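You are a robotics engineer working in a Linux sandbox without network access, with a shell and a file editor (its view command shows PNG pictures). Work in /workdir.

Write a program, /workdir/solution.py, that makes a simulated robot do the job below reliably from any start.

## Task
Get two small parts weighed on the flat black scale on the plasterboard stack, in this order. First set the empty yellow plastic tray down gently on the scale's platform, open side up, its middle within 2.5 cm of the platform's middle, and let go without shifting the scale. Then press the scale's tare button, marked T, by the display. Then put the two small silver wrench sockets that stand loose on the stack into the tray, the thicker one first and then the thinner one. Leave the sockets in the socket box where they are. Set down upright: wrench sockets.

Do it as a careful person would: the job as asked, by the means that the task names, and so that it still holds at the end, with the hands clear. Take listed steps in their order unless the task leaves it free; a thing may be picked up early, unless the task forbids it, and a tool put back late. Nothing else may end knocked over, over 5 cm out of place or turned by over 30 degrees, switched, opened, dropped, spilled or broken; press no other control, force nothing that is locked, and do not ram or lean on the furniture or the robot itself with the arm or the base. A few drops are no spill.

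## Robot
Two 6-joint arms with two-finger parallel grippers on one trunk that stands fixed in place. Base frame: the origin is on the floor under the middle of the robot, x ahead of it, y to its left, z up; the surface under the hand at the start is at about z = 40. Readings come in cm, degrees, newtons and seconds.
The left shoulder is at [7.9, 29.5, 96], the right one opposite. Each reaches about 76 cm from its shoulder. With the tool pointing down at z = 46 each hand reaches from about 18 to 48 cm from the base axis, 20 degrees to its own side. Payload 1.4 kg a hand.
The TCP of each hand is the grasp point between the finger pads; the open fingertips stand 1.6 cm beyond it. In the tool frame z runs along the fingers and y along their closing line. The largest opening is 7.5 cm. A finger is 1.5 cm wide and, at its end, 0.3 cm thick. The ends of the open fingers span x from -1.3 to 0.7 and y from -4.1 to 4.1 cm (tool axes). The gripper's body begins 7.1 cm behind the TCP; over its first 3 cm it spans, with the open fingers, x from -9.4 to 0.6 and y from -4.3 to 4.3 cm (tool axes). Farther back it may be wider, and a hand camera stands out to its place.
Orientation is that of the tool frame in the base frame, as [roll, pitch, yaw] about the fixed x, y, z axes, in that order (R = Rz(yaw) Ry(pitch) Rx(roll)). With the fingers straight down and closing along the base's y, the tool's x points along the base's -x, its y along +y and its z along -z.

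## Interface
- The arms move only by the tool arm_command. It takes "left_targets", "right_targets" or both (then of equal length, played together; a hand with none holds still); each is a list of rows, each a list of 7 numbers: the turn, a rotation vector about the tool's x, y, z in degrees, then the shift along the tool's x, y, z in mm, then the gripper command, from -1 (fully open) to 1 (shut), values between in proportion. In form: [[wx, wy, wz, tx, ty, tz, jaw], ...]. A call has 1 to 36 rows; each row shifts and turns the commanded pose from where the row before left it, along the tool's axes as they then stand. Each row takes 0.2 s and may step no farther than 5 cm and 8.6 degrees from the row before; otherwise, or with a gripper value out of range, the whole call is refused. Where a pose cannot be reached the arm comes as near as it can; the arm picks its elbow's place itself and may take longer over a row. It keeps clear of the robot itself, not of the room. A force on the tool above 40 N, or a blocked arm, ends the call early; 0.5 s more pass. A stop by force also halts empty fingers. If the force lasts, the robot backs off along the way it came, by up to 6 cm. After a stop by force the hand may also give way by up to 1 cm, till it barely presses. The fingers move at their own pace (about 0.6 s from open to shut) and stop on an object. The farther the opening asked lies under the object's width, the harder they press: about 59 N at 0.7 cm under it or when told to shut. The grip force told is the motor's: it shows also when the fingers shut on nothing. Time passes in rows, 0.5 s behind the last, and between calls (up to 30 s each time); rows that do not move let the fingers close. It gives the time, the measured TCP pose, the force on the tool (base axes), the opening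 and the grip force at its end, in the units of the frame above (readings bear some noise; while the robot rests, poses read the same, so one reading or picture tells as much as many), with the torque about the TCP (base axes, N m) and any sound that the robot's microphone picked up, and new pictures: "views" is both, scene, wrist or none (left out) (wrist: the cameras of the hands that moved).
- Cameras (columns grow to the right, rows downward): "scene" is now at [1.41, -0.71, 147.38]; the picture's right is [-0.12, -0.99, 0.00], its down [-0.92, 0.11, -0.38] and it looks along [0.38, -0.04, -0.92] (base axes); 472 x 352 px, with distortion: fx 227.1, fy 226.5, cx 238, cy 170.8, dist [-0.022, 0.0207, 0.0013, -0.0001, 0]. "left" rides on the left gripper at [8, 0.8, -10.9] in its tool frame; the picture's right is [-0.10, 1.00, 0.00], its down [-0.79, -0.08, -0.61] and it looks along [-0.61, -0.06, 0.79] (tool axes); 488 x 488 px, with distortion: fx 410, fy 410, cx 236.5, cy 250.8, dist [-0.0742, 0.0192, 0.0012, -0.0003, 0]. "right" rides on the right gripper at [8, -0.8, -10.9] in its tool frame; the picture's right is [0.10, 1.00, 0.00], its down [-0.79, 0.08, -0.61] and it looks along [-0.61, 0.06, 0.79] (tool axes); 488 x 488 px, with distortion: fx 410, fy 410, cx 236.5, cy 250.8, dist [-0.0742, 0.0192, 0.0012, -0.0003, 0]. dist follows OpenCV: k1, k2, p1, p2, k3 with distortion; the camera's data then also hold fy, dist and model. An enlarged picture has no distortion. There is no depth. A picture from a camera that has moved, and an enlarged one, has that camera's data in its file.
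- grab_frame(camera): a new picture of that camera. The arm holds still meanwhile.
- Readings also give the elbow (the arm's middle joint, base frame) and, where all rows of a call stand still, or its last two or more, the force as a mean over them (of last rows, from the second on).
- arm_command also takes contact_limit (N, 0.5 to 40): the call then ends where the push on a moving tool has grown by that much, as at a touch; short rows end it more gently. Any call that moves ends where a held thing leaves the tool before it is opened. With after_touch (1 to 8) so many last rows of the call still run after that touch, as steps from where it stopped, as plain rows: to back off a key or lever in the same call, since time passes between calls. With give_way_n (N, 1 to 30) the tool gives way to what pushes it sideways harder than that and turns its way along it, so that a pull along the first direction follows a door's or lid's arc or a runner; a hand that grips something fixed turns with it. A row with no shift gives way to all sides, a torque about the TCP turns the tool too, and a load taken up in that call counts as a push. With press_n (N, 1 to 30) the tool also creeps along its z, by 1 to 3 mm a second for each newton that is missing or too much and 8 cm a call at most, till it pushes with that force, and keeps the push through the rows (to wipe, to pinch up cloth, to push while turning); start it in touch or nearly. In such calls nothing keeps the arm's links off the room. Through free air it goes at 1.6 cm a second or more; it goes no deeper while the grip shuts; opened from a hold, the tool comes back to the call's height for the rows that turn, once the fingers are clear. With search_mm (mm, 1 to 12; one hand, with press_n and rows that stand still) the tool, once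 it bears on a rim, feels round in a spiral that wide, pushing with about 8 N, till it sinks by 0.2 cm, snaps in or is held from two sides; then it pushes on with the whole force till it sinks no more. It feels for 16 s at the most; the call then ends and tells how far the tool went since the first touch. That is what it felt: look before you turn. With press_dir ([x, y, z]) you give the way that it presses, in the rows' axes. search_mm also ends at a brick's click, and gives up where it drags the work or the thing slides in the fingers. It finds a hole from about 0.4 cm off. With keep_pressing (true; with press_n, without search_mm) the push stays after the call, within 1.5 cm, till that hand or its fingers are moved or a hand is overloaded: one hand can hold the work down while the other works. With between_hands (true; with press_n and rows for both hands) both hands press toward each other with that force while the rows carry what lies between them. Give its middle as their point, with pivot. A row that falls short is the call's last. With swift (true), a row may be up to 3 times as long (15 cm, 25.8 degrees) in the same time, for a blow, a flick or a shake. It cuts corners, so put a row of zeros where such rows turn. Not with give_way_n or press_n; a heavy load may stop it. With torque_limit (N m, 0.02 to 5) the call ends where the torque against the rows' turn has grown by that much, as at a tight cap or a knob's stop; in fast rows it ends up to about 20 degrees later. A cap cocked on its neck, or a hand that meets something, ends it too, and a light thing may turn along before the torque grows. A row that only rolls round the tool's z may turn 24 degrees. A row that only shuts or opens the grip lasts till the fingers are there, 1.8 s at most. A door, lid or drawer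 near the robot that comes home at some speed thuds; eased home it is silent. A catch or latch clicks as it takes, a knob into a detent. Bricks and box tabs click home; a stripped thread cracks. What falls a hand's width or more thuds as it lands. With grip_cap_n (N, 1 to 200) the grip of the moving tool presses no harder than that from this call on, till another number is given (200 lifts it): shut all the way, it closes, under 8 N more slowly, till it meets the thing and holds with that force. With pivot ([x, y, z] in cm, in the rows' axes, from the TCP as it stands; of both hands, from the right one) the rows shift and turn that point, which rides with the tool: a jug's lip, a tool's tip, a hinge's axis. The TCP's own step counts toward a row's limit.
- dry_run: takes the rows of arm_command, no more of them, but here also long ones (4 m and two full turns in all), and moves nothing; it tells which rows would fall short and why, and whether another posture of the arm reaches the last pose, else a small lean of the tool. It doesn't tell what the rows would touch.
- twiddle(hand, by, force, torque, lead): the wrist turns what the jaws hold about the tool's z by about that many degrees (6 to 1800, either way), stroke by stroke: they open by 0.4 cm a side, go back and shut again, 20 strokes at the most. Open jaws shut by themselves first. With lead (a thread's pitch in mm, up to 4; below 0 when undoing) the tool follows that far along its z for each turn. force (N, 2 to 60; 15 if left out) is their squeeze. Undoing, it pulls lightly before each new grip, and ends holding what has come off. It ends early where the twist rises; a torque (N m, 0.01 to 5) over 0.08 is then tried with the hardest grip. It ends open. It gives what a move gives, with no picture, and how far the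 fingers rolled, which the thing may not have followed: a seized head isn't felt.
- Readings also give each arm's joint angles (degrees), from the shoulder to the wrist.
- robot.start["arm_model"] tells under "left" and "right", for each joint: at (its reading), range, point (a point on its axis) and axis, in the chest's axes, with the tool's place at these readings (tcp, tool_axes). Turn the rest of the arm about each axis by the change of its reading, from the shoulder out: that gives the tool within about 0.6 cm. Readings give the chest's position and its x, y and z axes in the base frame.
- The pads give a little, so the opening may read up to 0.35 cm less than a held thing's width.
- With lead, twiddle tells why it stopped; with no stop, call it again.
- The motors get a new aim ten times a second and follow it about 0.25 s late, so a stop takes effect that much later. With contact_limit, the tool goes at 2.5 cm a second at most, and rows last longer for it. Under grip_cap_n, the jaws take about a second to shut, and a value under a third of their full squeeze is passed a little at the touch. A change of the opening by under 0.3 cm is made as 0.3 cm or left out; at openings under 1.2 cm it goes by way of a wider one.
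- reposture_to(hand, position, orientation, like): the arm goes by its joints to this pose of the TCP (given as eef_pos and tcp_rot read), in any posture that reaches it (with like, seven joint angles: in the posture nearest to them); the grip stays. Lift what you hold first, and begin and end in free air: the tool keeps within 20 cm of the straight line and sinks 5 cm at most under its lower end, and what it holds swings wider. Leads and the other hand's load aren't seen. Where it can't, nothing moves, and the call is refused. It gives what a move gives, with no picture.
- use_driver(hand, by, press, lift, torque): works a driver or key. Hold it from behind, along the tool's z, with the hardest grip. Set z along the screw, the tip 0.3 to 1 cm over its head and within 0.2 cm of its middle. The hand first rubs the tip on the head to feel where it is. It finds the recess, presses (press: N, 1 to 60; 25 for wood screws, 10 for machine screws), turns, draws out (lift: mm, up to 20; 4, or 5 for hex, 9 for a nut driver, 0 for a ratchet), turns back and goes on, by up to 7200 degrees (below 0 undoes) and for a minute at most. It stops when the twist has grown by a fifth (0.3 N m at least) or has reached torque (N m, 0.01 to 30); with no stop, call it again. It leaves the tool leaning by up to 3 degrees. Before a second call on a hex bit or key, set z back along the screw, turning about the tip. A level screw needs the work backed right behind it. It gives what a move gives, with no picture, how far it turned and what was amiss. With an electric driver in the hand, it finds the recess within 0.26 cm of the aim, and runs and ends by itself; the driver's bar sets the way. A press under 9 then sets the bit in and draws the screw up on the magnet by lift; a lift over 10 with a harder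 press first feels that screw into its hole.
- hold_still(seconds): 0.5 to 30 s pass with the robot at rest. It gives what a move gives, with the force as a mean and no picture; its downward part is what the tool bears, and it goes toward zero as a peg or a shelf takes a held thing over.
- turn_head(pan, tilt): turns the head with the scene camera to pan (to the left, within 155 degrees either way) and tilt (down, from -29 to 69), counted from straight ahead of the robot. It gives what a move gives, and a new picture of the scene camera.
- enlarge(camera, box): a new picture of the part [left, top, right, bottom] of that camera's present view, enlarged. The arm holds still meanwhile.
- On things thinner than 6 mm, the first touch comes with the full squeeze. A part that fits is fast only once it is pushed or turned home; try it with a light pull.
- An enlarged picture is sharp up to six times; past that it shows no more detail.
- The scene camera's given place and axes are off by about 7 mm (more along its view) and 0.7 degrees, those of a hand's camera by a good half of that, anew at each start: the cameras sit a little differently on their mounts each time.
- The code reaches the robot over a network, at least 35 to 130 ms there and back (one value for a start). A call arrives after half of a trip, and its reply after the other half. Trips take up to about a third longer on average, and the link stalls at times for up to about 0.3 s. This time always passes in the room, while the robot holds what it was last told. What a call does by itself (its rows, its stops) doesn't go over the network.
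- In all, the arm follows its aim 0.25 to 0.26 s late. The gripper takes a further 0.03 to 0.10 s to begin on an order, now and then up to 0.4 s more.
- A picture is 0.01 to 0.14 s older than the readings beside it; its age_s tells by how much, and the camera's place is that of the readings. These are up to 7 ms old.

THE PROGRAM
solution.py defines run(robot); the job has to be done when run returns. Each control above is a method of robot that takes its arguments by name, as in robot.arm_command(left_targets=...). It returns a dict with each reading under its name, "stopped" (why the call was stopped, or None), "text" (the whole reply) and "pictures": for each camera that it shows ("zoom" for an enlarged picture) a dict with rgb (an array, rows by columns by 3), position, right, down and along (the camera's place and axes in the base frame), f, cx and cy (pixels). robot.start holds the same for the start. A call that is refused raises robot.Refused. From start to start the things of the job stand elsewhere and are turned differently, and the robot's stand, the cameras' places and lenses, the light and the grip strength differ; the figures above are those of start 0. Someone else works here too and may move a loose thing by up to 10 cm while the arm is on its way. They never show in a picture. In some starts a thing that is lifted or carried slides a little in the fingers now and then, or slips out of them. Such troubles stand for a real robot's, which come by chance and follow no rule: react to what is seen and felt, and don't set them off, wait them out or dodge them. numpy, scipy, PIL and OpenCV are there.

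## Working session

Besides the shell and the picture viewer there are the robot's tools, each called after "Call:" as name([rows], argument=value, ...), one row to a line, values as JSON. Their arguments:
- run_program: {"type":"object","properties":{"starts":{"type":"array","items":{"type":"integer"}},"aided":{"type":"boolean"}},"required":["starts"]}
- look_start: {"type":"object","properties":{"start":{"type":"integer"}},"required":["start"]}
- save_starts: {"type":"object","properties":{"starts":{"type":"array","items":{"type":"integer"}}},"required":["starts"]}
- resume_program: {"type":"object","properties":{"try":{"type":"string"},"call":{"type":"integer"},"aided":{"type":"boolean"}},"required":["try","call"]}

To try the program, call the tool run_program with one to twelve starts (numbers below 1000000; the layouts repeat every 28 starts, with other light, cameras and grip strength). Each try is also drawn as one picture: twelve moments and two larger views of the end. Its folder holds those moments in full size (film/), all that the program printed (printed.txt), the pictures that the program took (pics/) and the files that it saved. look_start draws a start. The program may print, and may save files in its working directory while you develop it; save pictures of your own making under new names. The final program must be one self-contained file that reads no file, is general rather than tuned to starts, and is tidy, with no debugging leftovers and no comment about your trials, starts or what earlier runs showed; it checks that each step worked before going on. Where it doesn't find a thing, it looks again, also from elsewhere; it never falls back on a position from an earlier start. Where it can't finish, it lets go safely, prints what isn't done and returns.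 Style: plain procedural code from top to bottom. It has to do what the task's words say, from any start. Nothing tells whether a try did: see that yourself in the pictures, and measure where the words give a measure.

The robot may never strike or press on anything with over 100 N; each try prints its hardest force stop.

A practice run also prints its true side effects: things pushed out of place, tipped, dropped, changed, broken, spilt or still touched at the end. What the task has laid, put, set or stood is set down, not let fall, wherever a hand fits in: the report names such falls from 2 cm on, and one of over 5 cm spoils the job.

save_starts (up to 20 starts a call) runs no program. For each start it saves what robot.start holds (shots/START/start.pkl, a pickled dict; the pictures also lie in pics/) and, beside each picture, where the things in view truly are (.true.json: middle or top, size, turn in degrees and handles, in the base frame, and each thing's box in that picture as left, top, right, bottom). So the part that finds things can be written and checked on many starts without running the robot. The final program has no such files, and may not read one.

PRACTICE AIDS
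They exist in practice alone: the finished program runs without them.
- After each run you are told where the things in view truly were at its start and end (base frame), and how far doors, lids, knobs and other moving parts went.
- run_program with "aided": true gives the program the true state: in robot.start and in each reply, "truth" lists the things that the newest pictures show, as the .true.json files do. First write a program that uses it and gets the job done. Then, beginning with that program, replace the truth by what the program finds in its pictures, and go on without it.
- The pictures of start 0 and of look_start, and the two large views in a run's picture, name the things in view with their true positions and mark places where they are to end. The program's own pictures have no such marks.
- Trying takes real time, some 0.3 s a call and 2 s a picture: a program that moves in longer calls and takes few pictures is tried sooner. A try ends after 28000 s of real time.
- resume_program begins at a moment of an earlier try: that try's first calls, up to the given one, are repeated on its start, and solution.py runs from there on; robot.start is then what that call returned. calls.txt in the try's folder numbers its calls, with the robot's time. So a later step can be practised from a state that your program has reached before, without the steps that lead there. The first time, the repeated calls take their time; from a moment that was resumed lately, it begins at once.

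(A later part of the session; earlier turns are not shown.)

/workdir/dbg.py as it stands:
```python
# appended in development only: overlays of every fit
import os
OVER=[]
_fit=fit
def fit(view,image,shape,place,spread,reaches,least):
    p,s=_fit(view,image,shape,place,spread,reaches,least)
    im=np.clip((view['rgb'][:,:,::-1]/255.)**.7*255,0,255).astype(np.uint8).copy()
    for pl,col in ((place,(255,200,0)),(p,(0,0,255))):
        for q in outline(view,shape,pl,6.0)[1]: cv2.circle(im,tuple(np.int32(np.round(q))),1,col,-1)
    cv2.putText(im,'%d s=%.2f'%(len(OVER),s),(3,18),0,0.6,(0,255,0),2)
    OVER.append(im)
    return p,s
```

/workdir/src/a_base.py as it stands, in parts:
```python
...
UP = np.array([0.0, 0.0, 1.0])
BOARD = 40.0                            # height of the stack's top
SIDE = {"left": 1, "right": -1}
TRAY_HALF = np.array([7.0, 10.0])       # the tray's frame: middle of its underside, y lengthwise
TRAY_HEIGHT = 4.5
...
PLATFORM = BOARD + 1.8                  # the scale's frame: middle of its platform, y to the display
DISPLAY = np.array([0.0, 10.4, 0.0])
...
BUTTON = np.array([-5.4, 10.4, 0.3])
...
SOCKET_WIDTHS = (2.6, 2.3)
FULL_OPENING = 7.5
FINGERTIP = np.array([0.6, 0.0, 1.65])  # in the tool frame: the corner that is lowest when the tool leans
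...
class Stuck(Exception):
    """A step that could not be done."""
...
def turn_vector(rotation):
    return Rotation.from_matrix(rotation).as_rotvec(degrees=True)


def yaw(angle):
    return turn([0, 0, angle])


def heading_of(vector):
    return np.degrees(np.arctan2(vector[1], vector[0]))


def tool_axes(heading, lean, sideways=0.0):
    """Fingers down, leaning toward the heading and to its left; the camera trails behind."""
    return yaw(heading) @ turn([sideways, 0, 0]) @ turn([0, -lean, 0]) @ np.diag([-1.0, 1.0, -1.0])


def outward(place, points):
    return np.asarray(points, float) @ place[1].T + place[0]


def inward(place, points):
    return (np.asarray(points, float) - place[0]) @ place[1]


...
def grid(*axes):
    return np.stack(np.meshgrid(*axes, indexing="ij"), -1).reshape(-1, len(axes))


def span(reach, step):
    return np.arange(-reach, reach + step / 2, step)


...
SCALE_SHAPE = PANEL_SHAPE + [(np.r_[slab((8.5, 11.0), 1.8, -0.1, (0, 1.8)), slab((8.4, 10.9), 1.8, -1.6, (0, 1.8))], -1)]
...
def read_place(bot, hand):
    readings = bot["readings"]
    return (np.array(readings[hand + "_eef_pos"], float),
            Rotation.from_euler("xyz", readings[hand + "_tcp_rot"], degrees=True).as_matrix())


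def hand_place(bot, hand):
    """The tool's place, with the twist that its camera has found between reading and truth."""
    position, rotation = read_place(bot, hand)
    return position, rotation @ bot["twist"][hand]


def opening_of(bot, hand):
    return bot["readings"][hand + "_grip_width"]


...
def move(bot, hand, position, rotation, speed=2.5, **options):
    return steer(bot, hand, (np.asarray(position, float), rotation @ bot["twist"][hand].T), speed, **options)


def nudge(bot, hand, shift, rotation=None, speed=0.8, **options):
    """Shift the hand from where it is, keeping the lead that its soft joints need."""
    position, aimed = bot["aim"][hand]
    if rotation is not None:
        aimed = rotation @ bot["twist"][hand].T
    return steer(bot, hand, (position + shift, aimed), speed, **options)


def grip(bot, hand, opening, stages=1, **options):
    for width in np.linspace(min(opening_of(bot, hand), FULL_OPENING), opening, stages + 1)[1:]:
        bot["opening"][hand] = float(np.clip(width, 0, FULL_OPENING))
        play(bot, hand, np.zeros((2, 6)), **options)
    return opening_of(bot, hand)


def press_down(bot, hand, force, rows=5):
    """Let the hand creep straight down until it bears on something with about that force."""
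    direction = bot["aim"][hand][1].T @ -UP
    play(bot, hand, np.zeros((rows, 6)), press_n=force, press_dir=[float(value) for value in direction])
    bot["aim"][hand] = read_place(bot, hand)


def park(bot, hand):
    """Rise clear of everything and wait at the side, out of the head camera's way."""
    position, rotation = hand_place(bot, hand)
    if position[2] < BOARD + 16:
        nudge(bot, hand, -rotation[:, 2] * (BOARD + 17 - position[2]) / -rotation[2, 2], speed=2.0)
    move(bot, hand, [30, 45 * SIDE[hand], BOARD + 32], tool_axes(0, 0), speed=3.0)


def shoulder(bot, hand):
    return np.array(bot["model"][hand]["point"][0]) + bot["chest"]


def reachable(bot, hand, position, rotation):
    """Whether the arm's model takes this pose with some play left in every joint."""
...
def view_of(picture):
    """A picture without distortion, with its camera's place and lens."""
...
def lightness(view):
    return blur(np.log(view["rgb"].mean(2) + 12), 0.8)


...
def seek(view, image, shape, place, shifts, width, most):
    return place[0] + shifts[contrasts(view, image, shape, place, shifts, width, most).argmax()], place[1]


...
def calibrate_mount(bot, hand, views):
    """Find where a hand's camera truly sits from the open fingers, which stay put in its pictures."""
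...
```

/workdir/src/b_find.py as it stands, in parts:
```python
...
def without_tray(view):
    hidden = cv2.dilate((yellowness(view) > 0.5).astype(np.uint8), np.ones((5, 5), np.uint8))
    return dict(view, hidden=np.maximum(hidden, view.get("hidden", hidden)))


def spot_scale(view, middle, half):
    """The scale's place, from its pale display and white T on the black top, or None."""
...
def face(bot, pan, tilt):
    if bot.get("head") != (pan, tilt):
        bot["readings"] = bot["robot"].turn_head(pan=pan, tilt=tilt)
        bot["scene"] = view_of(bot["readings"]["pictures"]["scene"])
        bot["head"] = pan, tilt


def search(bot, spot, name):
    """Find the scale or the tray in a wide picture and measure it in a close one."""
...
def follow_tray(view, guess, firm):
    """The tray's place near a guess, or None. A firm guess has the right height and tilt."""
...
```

View /workdir/v/a.png

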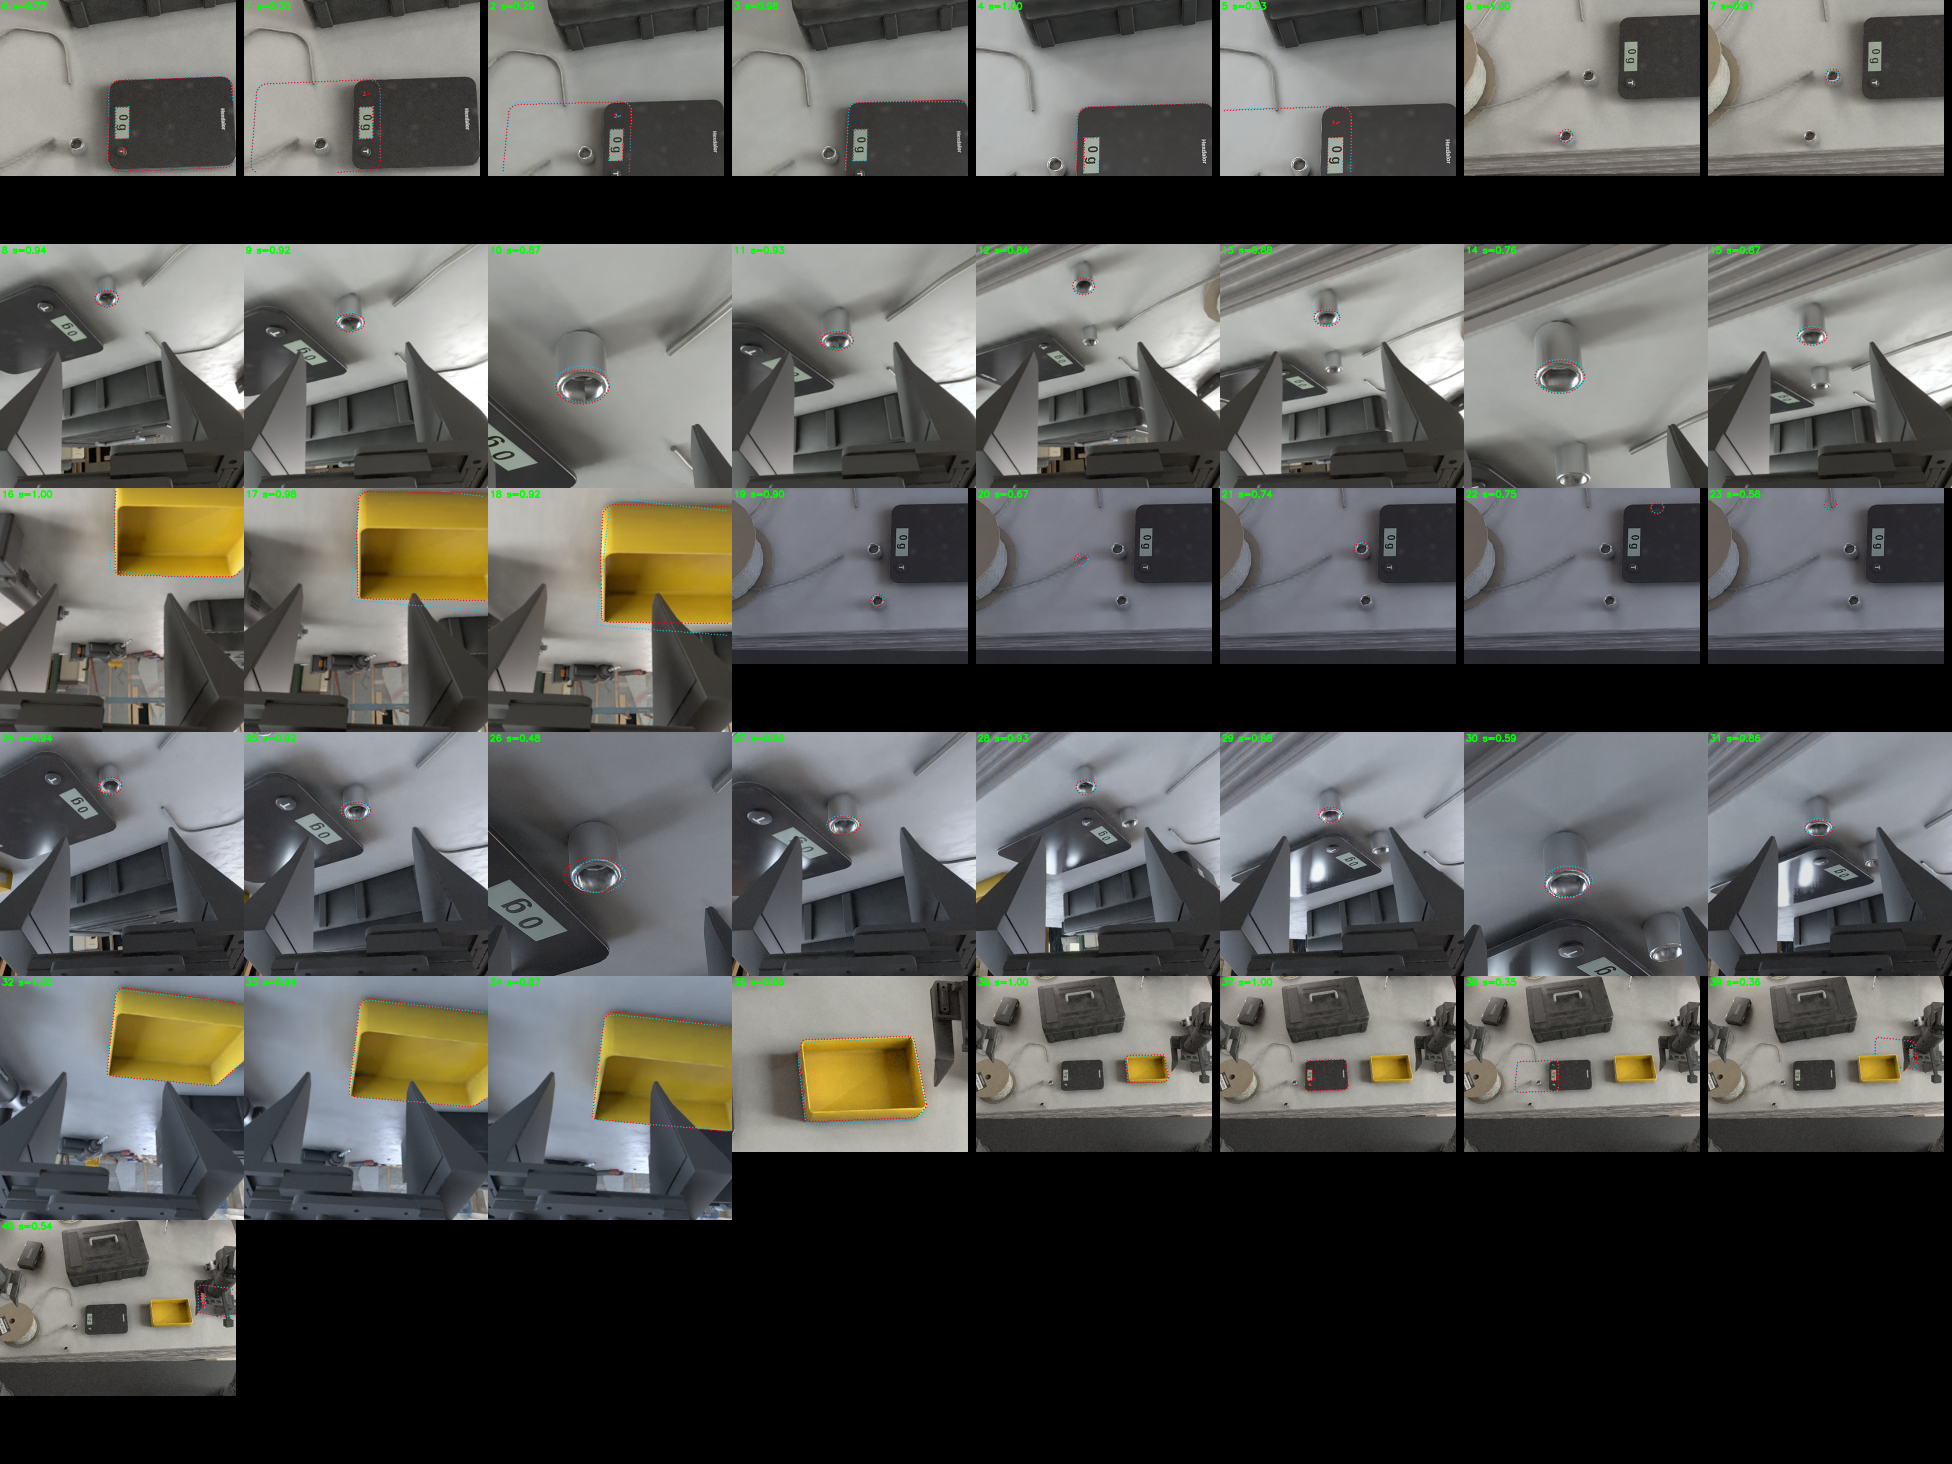

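```bash
cd /workdir; cat > src/c_tray.py <<'E'


# ---------------------------------------------------------------- getting ready

def get_ready(robot):
    start = robot.start
    bot = {"robot": robot, "readings": start, "model": start["arm_model"],
           "chest": np.array(start["chest position"], float),
           "aim": {}, "opening": {}, "twist": {}, "mount": {}, "offset": {}, "hand_views": {}}
    for hand in SIDE:
        tool, view = read_place(bot, hand), view_of(start["pictures"][hand])
        bot["aim"][hand], bot["opening"][hand] = tool, FULL_OPENING
        bot["twist"][hand], bot["offset"][hand] = np.eye(3), np.zeros(3)
        bot["mount"][hand] = inward(tool, view["place"][0]), tool[1].T @ view["place"][1]
        bot["hand_views"][hand] = view
    return bot


def calibrate(bot, hand):
    """Look at the fingers against several backgrounds until both stand out."""
    views = [bot["hand_views"][hand]]
    for x, y, height in ((24, 22, 22), (30, 30, 22), (36, 18, 26), (22, 34, 26)):
        move(bot, hand, [x, y * SIDE[hand], BOARD + height], tool_axes(0, 0), speed=3.0)
        views.append(hand_view(bot, hand))
        shift, clearness = calibrate_mount(bot, hand, views)
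        if clearness > 0.55:
            break
    if clearness > 0.25:
        bot["mount"][hand] = bot["mount"][hand][0] + shift, bot["mount"][hand][1]


# ---------------------------------------------------------------- the tray

def tray_goals(scale):
    """Places for the tray on the platform that leave the button and the display free."""
    return [(outward(scale, shift), scale[1] @ yaw(angle))
            for angle, shift in ((0, [-0.4, -1.4, 0]), (180, [-0.4, -1.4, 0]), (90, [0, -0.5, 0]), (-90, [0, -0.5, 0]))]


def carried(place, source, target):
    """Where a place goes when the thing it is fixed to goes from source to target."""
    return outward(target, inward(source, place[0])), target[1] @ source[1].T @ place[1]


def plan_tray(bot, tray, scale):
    """Choose a hand, a pinch on one wall (in the tray's frame) and a goal that the hand can reach with it."""
    options = itertools.product(SIDE, (0, 90, 180, 270), (1, -1), (0.0, 1.5, 3.0, 4.0), (10, 18, 24, 29, 33, 37, 41))
    for hand, heading, wall, back, lean in sorted(options, key=lambda o: o[4] + 3 * o[3] + 3 * (o[2] != SIDE[o[0]])):
        along, across = np.abs(yaw(heading).T @ np.r_[TRAY_HALF, 0])[:2]
        pinch = yaw(heading) @ [-back, wall * (across - 0.15), TRAY_HEIGHT - 1.0], tool_axes(heading, lean)
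        position, rotation = outward(tray, pinch[0]), tray[1] @ pinch[1]
        away = position - shoulder(bot, hand)
        if np.linalg.norm(away[:2]) > 58 or away @ rotation[:, 0] > 0 and lean > 10:
            continue
        if not reachable(bot, hand, position, rotation):
            continue
        for index, goal in enumerate(tray_goals(scale)):
            if reachable(bot, hand, outward(goal, pinch[0]), goal[1] @ pinch[1]):
                return hand, pinch, index
    raise Stuck("the tray lies out of reach")


def pinch_tray(bot, hand, tray, pinch):
    """Lead the fingers down either side of the wall by the hand's camera and shut them."""
    retreat = 0.6 * UP - 0.45 * (tray[1] @ pinch[1])[:, 2]
    seen = tray[0] + bot["offset"][hand], tray[1]
    grip(bot, hand, FULL_OPENING)
    move(bot, hand, outward(seen, pinch[0]) + 18 * retreat, seen[1] @ pinch[1])
    move(bot, hand, outward(seen, pinch[0]) + 11 * retreat, seen[1] @ pinch[1])
    for distance in (5.5, 0.0, 0.0, 0.0):
        before, seen = seen, follow_tray(hand_view(bot, hand), seen, False)
        if seen is None or distance < 1 and np.linalg.norm(outward(seen, pinch[0]) - outward(before, pinch[0])) > 1.5:
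            return False
        shift = outward(seen, pinch[0]) + distance * retreat - hand_place(bot, hand)[0]
        if np.linalg.norm(shift) < 0.5:
            break
        if not nudge(bot, hand, shift, seen[1] @ pinch[1], speed=1.0):
            return False
    grip(bot, hand, 2.0)
    return 0.03 < grip(bot, hand, 0.0, grip_cap_n=40) < 0.9


def watch_tray(bot, guess, firm=False):
    view = head_view(bot, guess[0], 17)
    return view, follow_tray(view, guess, firm)


def carry_tray(bot, hand, tray, scale, index):
    """Lift the pinched tray, bring it over the platform and lower it; the head camera checks each stage."""
    def bring(target, speed):
        position, rotation = carried(hand_place(bot, hand), tray, target)
        nudge(bot, hand, position - hand_place(bot, hand)[0], rotation, speed)

    def upright(position, rotation):
        return position, yaw(heading_of(rotation[:, 0]) - heading_of(tray[1][:, 0])) @ tray[1]

    goal = tray_goals(scale)[index]
    stages = [(np.r_[tray[0][:2], PLATFORM + 2.2], tray[1]), None, None]
    for stage in range(3):
        if stage == 0:
            target = stages[0]
        else:
            target = upright(goal[0] + (scale[1] @ [0, -3, 2.2] if stage == 1 else 1.2 * UP), goal[1])
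        bring(target, 1.0)
        view, tray = watch_tray(bot, target)
        print('tray', stage, target[0].round(2), tray and (tray[0].round(2), turn_vector(tray[1]).round(1)), opening_of(bot, hand))
        if tray is None:
            return None
        if stage == 1:
            scale = spot_scale(view, scale[0], (16, 22)) or scale
            goal = tray_goals(scale)[index]
    bring(upright(np.r_[goal[0][:2], tray[0][2] - 0.4], goal[1]), 0.6)
    press_down(bot, hand, 2)
    view, tray = watch_tray(bot, goal, True)
    print('down', goal[0].round(2), tray[0].round(2), turn_vector(tray[1]).round(1))
    return scale


def let_go(bot, hand, opening, rise):
    grip(bot, hand, opening_of(bot, hand) + 0.5)
    grip(bot, hand, opening)
    nudge(bot, hand, rise * (0.6 * UP - 0.45 * hand_place(bot, hand)[1][:, 2]))


def set_tray(bot):
    scale = search(bot, spot_scale, "scale")
    tray = search(bot, spot_tray, "tray")
    hand, pinch, index = plan_tray(bot, tray, scale)
    print('plan', hand, pinch[0].round(1), turn_vector(pinch[1]).round(), index, tray[0].round(2), scale[0].round(2))
    print('pinched', pinch_tray(bot, hand, tray, pinch), opening_of(bot, hand))
    scale = carry_tray(bot, hand, tray, scale, index)
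    let_go(bot, hand, 3.0, 7)
    park(bot, hand)
    view, tray = watch_tray(bot, tray_goals(scale)[index], True)
    scale = spot_scale(view, scale[0], (16, 22))
    print('on scale', inward(scale, tray[0]).round(2), scale[0].round(2))
    return scale, tray


# ---------------------------------------------------------------- the tare button

def plan_button(bot, scale):
    """Choose a hand and its axes (in the scale's frame) so that the shut fingers lean away from the tray."""
    for lean, hand, heading in itertools.product((12, 18, 24, 30, 36), SIDE, (0, 180)):
        axes = tool_axes(heading, lean, -13 if heading == 0 else 13)
        if reachable(bot, hand, outward(scale, BUTTON - axes @ FINGERTIP - 0.8 * UP), scale[1] @ axes):
            return hand, axes
    raise Stuck("the tare button lies out of reach")


def press_tare(bot, scale, force):
    hand, axes = plan_button(bot, scale)
    target = BUTTON + [0, 0.1, 0] - axes @ FINGERTIP
    seen = scale[0] + bot["offset"][hand], scale[1]
    bot["opening"][hand] = 0.0
    move(bot, hand, outward(seen, target) + 14 * UP - 3 * (scale[1] @ axes)[:, 2], scale[1] @ axes)
    move(bot, hand, outward(seen, target) + 4 * UP - 4 * (scale[1] @ axes)[:, 2], scale[1] @ axes)
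    for index, height in enumerate((4.0, 2.0, 0.9, 0.9, 0.9)):
        view = without_tray(hand_view(bot, hand))
        light = lightness(view)
        if index == 0:
            seen = seek(view, light, SCALE_SHAPE, seen, grid(span(4, 0.25), span(4, 0.25), span(1, 1)), 4, 0.5)
        spread = [2, 2, 2, 4, 4, 4] if index == 0 else [1, 1, 1, 1, 1, 1]
        seen, support = fit(view, light, SCALE_SHAPE, seen, spread, (14, 10, 6, 4, 3), 0.04)
        tcp, rotation = hand_place(bot, hand)
        fix = scale[1] @ seen[1].T
        bot["twist"][hand] = bot["twist"][hand] @ rotation.T @ fix @ rotation
        seen = tcp + fix @ (seen[0] - tcp), scale[1]
        bot["offset"][hand] = seen[0] - scale[0]
        shift = outward(seen, target) + height * UP - tcp
        print('button', round(support, 2), 'off', bot['offset'][hand].round(2), 'tw', turn_vector(bot['twist'][hand]).round(1), 'shift', shift.round(2))
        if height < 1 and np.linalg.norm(shift[:2]) < 0.2 and abs(shift[2]) < 0.5:
            break
        nudge(bot, hand, shift, scale[1] @ axes)
    press_down(bot, hand, force)
    print('pressed', (hand_place(bot, hand)[0] - outward(seen, target)).round(2))
    hand_view(bot, hand)
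    nudge(bot, hand, 3 * UP)
    nudge(bot, hand, 3 * UP - 4 * hand_place(bot, hand)[1][:, 2])
    hand_view(bot, hand)
    return hand
E
cat > src/x_collect.py <<'E'


def run(robot):
    bot = get_ready(robot)
    for hand in SIDE:
        calibrate(bot, hand)
        park(bot, hand)
    print('mount', [bot['mount'][h][0].round(2) for h in SIDE])
    face(bot, 0, 66)
    scale, tray = set_tray(bot)
    head_view(bot, outward(scale, DISPLAY), 5)
    head_view(bot, np.array([42, 22, 41.0]), 17)
    hand = press_tare(bot, scale, 4)
    truth = robot.grab_frame(camera='scene')['truth'] + robot.start['truth']
    for width in SOCKET_WIDTHS:
        mouth = np.array([t for t in truth if t['name'] == 'wrench socket' and t['size'][0] == width][0]['centre']) + 1.3 * UP
        mouth = mouth + bot['offset'][hand] + scale[0] - np.array([t for t in truth if t['name'] == 'mixing scale pan'][0]['top'])
        axes = tool_axes(heading_of(mouth - shoulder(bot, hand)), 28)
        bot['opening'][hand] = 4.2
        for d in (10, 6, 4):
            (move if d == 10 else lambda b, h, p, r: nudge(b, h, p - hand_place(b, h)[0], r))(bot, hand, mouth - 0.5 * UP - d * axes[:, 2], axes)
            hand_view(bot, hand)
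            hand_view(bot, hand, mouth + grid([-1.8, 1.8], [-1.8, 1.8], [-1.5, 1]))
        nudge(bot, hand, -8 * axes[:, 2] + 2 * UP)
    park(bot, hand)
    head_view(bot, outward(scale, DISPLAY), 5)
E
cat > dev_tail.py <<'E'


# ---- development wrapper
import pickle, traceback, time, builtins
_OUT = open('out.txt', 'w')
_CALLS, _NOTES = [], []
def print(*a):
    builtins.print('[%d]' % len(_CALLS), *a, file=_OUT, flush=True)
def _fmt(v): return np.round(v, 2).tolist()
class _Proxy:
    def __init__(s, r): s._r = r; s.start = r.start; s.Refused = r.Refused
    def __getattr__(s, name):
        def call(**k):
            r = getattr(s._r, name)(**k)
            _CALLS.append((name, k, r))
            if name == 'arm_command':
                h = 'left' if 'left_targets' in k else 'right'
                extra = [l for l in r['text'].split('\n') if not l.startswith(('left_', 'right_', 'time', 'chest', 'head', 'truth')) and 'allow a turn' not in l]
                builtins.print('   .%d' % len(_CALLS), r['time'], h[0], len(k[h + '_targets']), {a: (b if a != 'press_dir' else '') for a, b in k.items() if 'targets' not in a} or '', r[h + '_eef_pos'], 'F', r[h + '_force'], 'w', r[h + '_grip_width'], r[h + '_gripper_force'], r['stopped'] or '', extra or '', file=_OUT, flush=True)
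            return r
        return call
_hand_view, _head_view = hand_view, head_view
_VIEWS = []
def hand_view(bot, hand, points=None):
    v = _hand_view(bot, hand, points)
    _VIEWS.append(dict(v, rgb=v['rgb'].astype(np.uint8), cam=hand, call=len(_CALLS), tool=hand_place(bot, hand), offset=bot['offset'][hand].copy(), points=points, opening=opening_of(bot, hand), truth=_CALLS[-1][2].get('truth')))
    return v
def head_view(bot, middle, half):
    v = _head_view(bot, middle, half)
    _VIEWS.append(dict(v, rgb=v['rgb'].astype(np.uint8), cam='scene', call=len(_CALLS), middle=middle, half=half, truth=_CALLS[-1][2].get('truth')))
    return v
_run = run
def run(robot):
    try:
        _run(_Proxy(robot))
    except Exception:
        builtins.print(traceback.format_exc()[-600:]); print(traceback.format_exc())
    pickle.dump(_VIEWS, open('views.pkl', 'wb'))
    os.makedirs('over', exist_ok=True)
    for i, im in enumerate(OVER):
        cv2.imwrite('over_%03d.jpg' % i, im)
E
sed -i "s/'%d s=%.2f'%(len(OVER),s)/'%d c%d s=%.2f'%(len(OVER),len(globals().get('_CALLS',[])),s)/" dbg.py
cat src/a_base.py src/b_find.py src/c_tray.py src/x_collect.py dbg.py dev_tail.py > solution.py; python3 -m py_compile solution.py
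```

```text
(no output)
```

Call:
run_program(starts=[0], aided=true)

```text
start 0: the program ran to its end; ended at 37 s after 25 calls; force stops 0; side effects: none; picture: runs/006_start0/film.png
truly, at the start (base frame, cm): tees tray middle [51.5, -28.3, 42.2], turned -178.0 degrees; mixing scale pan top [49.0, 3.2, 41.8], turned -178.0 degrees; mixing scale tare button middle [43.3, 13.4, 41.9], slid to -0.0 (shut 0.0, open 0.2); wrench socket middle [44.6, 21.2, 41.3], turned -104.0 degrees; tees tray top [51.5, -28.3, 40.3], turned -178.0 degrees; wrench socket middle [33.1, 24.5, 41.3], turned 109.0 degrees; mixing scale middle [49.0, 5.0, 40.9], turned -178.0 degrees; grey wire offcut middle [52.9, 37.7, 40.7]; twin and earth drum middle [44.2, 49.0, 45.5], turned -150.0 degrees
truly, at the end (base frame, cm): tees tray middle [51.5, -28.3, 42.2], turned -178.0 degrees; mixing scale pan top [49.0, 3.2, 41.8], turned -178.0 degrees; mixing scale tare button middle [43.3, 13.4, 41.9], slid to -0.0 (shut 0.0, open 0.2); wrench socket middle [44.6, 21.2, 41.3], turned -104.0 degrees; tees tray top [51.5, -28.3, 40.3], turned -178.0 degrees; wrench socket middle [33.1, 24.5, 41.3], turned 109.0 degrees; twin and earth drum middle [44.2, 49.0, 45.5], turned -150.0 degrees; battery pack middle [53.4, -57.9, 43.8], turned -176.0 degrees; grey wire offcut middle [52.9, 37.7, 40.7]
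truly, parts that move: mixing scale tare button slides from 0 (shut) to 2 (open) mm: -0 at the start, -0 to -0 on the way, -0 at the end
le "solution.py", line 715, in run
    scale, tray = set_tray(bot)
                  ~~~~~~~~^^^^^
  File "solution.py", line 658, in set_tray
    view, tray = watch_tray(bot, tray_goals(scale)[index], True)
                                 ~~~~~~~~~~^^^^^^^
  File "solution.py", line 560, in tray_goals
    return [(outward(scale, shift), scale[1] @ yaw(angle))
             ~~~~~~~^^^^^^^^^^^^^^
  File "solution.py", line 63, in outward
    return np.asarray(points, float) @ place[1].T + place[0]
                                       ~~~~~^^^
TypeError: 'NoneType' object is not subscriptable
```

```bash
cd /workdir && cat runs/006_start0/out.txt | cut -c1-260 && ls runs/006_start0 && wc -l src/*.py dbg.py dev_tail.py
```

```text
   .1 2.0 l 7  [24.4, 22.07, 62.2] F [1.5, 1.6, 2.4] w 7.5 0.1  
   .3 4.6 l 9  [29.64, 44.77, 71.7] F [-0.1, -0.8, -1.0] w 7.5 0.0  
   .4 6.3 r 6  [23.76, -21.98, 61.9] F [0.2, 2.0, -2.8] w 7.5 0.0  
   .6 8.9 r 9  [29.71, -44.82, 71.66] F [0.4, 1.1, -0.8] w 7.5 0.0  
[6] mount [array([  8.17,   1.42, -10.82]), array([  7.75,  -0.39, -10.28])]
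[11] plan right [-1.5  9.8  3.5] [  0. 170.   0.] 2 [ 51.17 -28.4   40.72] [48.73  3.19 41.8 ]
   .12 11.5 r 2  [29.73, -44.84, 71.67] F [-0.5, 1.1, -1.9] w 7.5 0.0  
   .13 14.8 r 14  [48.13, -18.74, 63.36] F [-4.9, -2.7, 2.0] w 7.5 0.1  
   .14 16.0 r 3  [48.5, -18.65, 56.16] F [-5.1, -1.8, 3.5] w 7.5 0.0  
   .16 18.1 r 7  [47.74, -19.04, 49.76] F [-4.2, -1.3, 4.3] w 7.5 0.0  
[17] pinched False 7.5
   .18 19.5 r 4  [47.23, -19.09, 51.98] F [4.1, 1.1, -4.0] w 7.5 0.0  
[19] tray 0 [ 51.17 -28.4   44.  ] (array([ 51.37, -28.38,  40.61]), array([ 4.4, -3.2,  3.5])) 7.5
   .20 27.4 r 36  [39.43, -4.71, 55.35] F [-0.6, -1.4, -1.3] w 7.5 0.0  
[21] tray 1 [48.86 -0.31 44.  ] None 7.5
   .22 28.4 r 2  [39.44, -4.7, 55.36] F [0.8, 0.2, -2.2] w 7.5 0.0  
   .23 29.6 r 2  [39.43, -4.66, 55.37] F [1.2, -0.4, -1.6] w 3.02 0.0  
   .24 32.2 r 10  [39.6, -4.83, 62.67] F [2.4, 2.1, -2.8] w 3.02 0.0  
   .25 36.7 r 20  [29.84, -44.72, 71.83] F [-2.7, 1.8, 1.3] w 3.02 0.2  
[25] Traceback (most recent call last):
  File "solution.py", line 778, in run
    _run(_Proxy(robot))
    ~~~~^^^^^^^^^^^^^^^
  File "solution.py", line 715, in run
    scale, tray = set_tray(bot)
                  ~~~~~~~~^^^^^
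  File "solution.py", line 658, in set_tray
    view, tray = watch_tray(bot, tray_goals(scale)[index], True)
                                 ~~~~~~~~~~^^^^^^^
  File "solution.py", line 560, in tray_goals
    return [(outward(scale, shift), scale[1] @ yaw(angle))
             ~~~~~~~^^^^^^^^^^^^^^
  File "solution.py", line 63, in outward
    return np.asarray(points, float) @ place[1].T + place[0]
                                       ~~~~~^^^
TypeError: 'NoneType' object is not subscriptable

calls.txt
film
film.png
out.txt
over
over_000.jpg
over_001.jpg
over_002.jpg
over_003.jpg
over_004.jpg
over_005.jpg
over_006.jpg
over_007.jpg
over_008.jpg
over_009.jpg
pics
printed.txt
solution.py
views.pkl
  403 src/a_base.py
  121 src/b_find.py
  181 src/c_tray.py
   26 src/x_collect.py
   12 dbg.py
   41 dev_tail.py
  784 total
```

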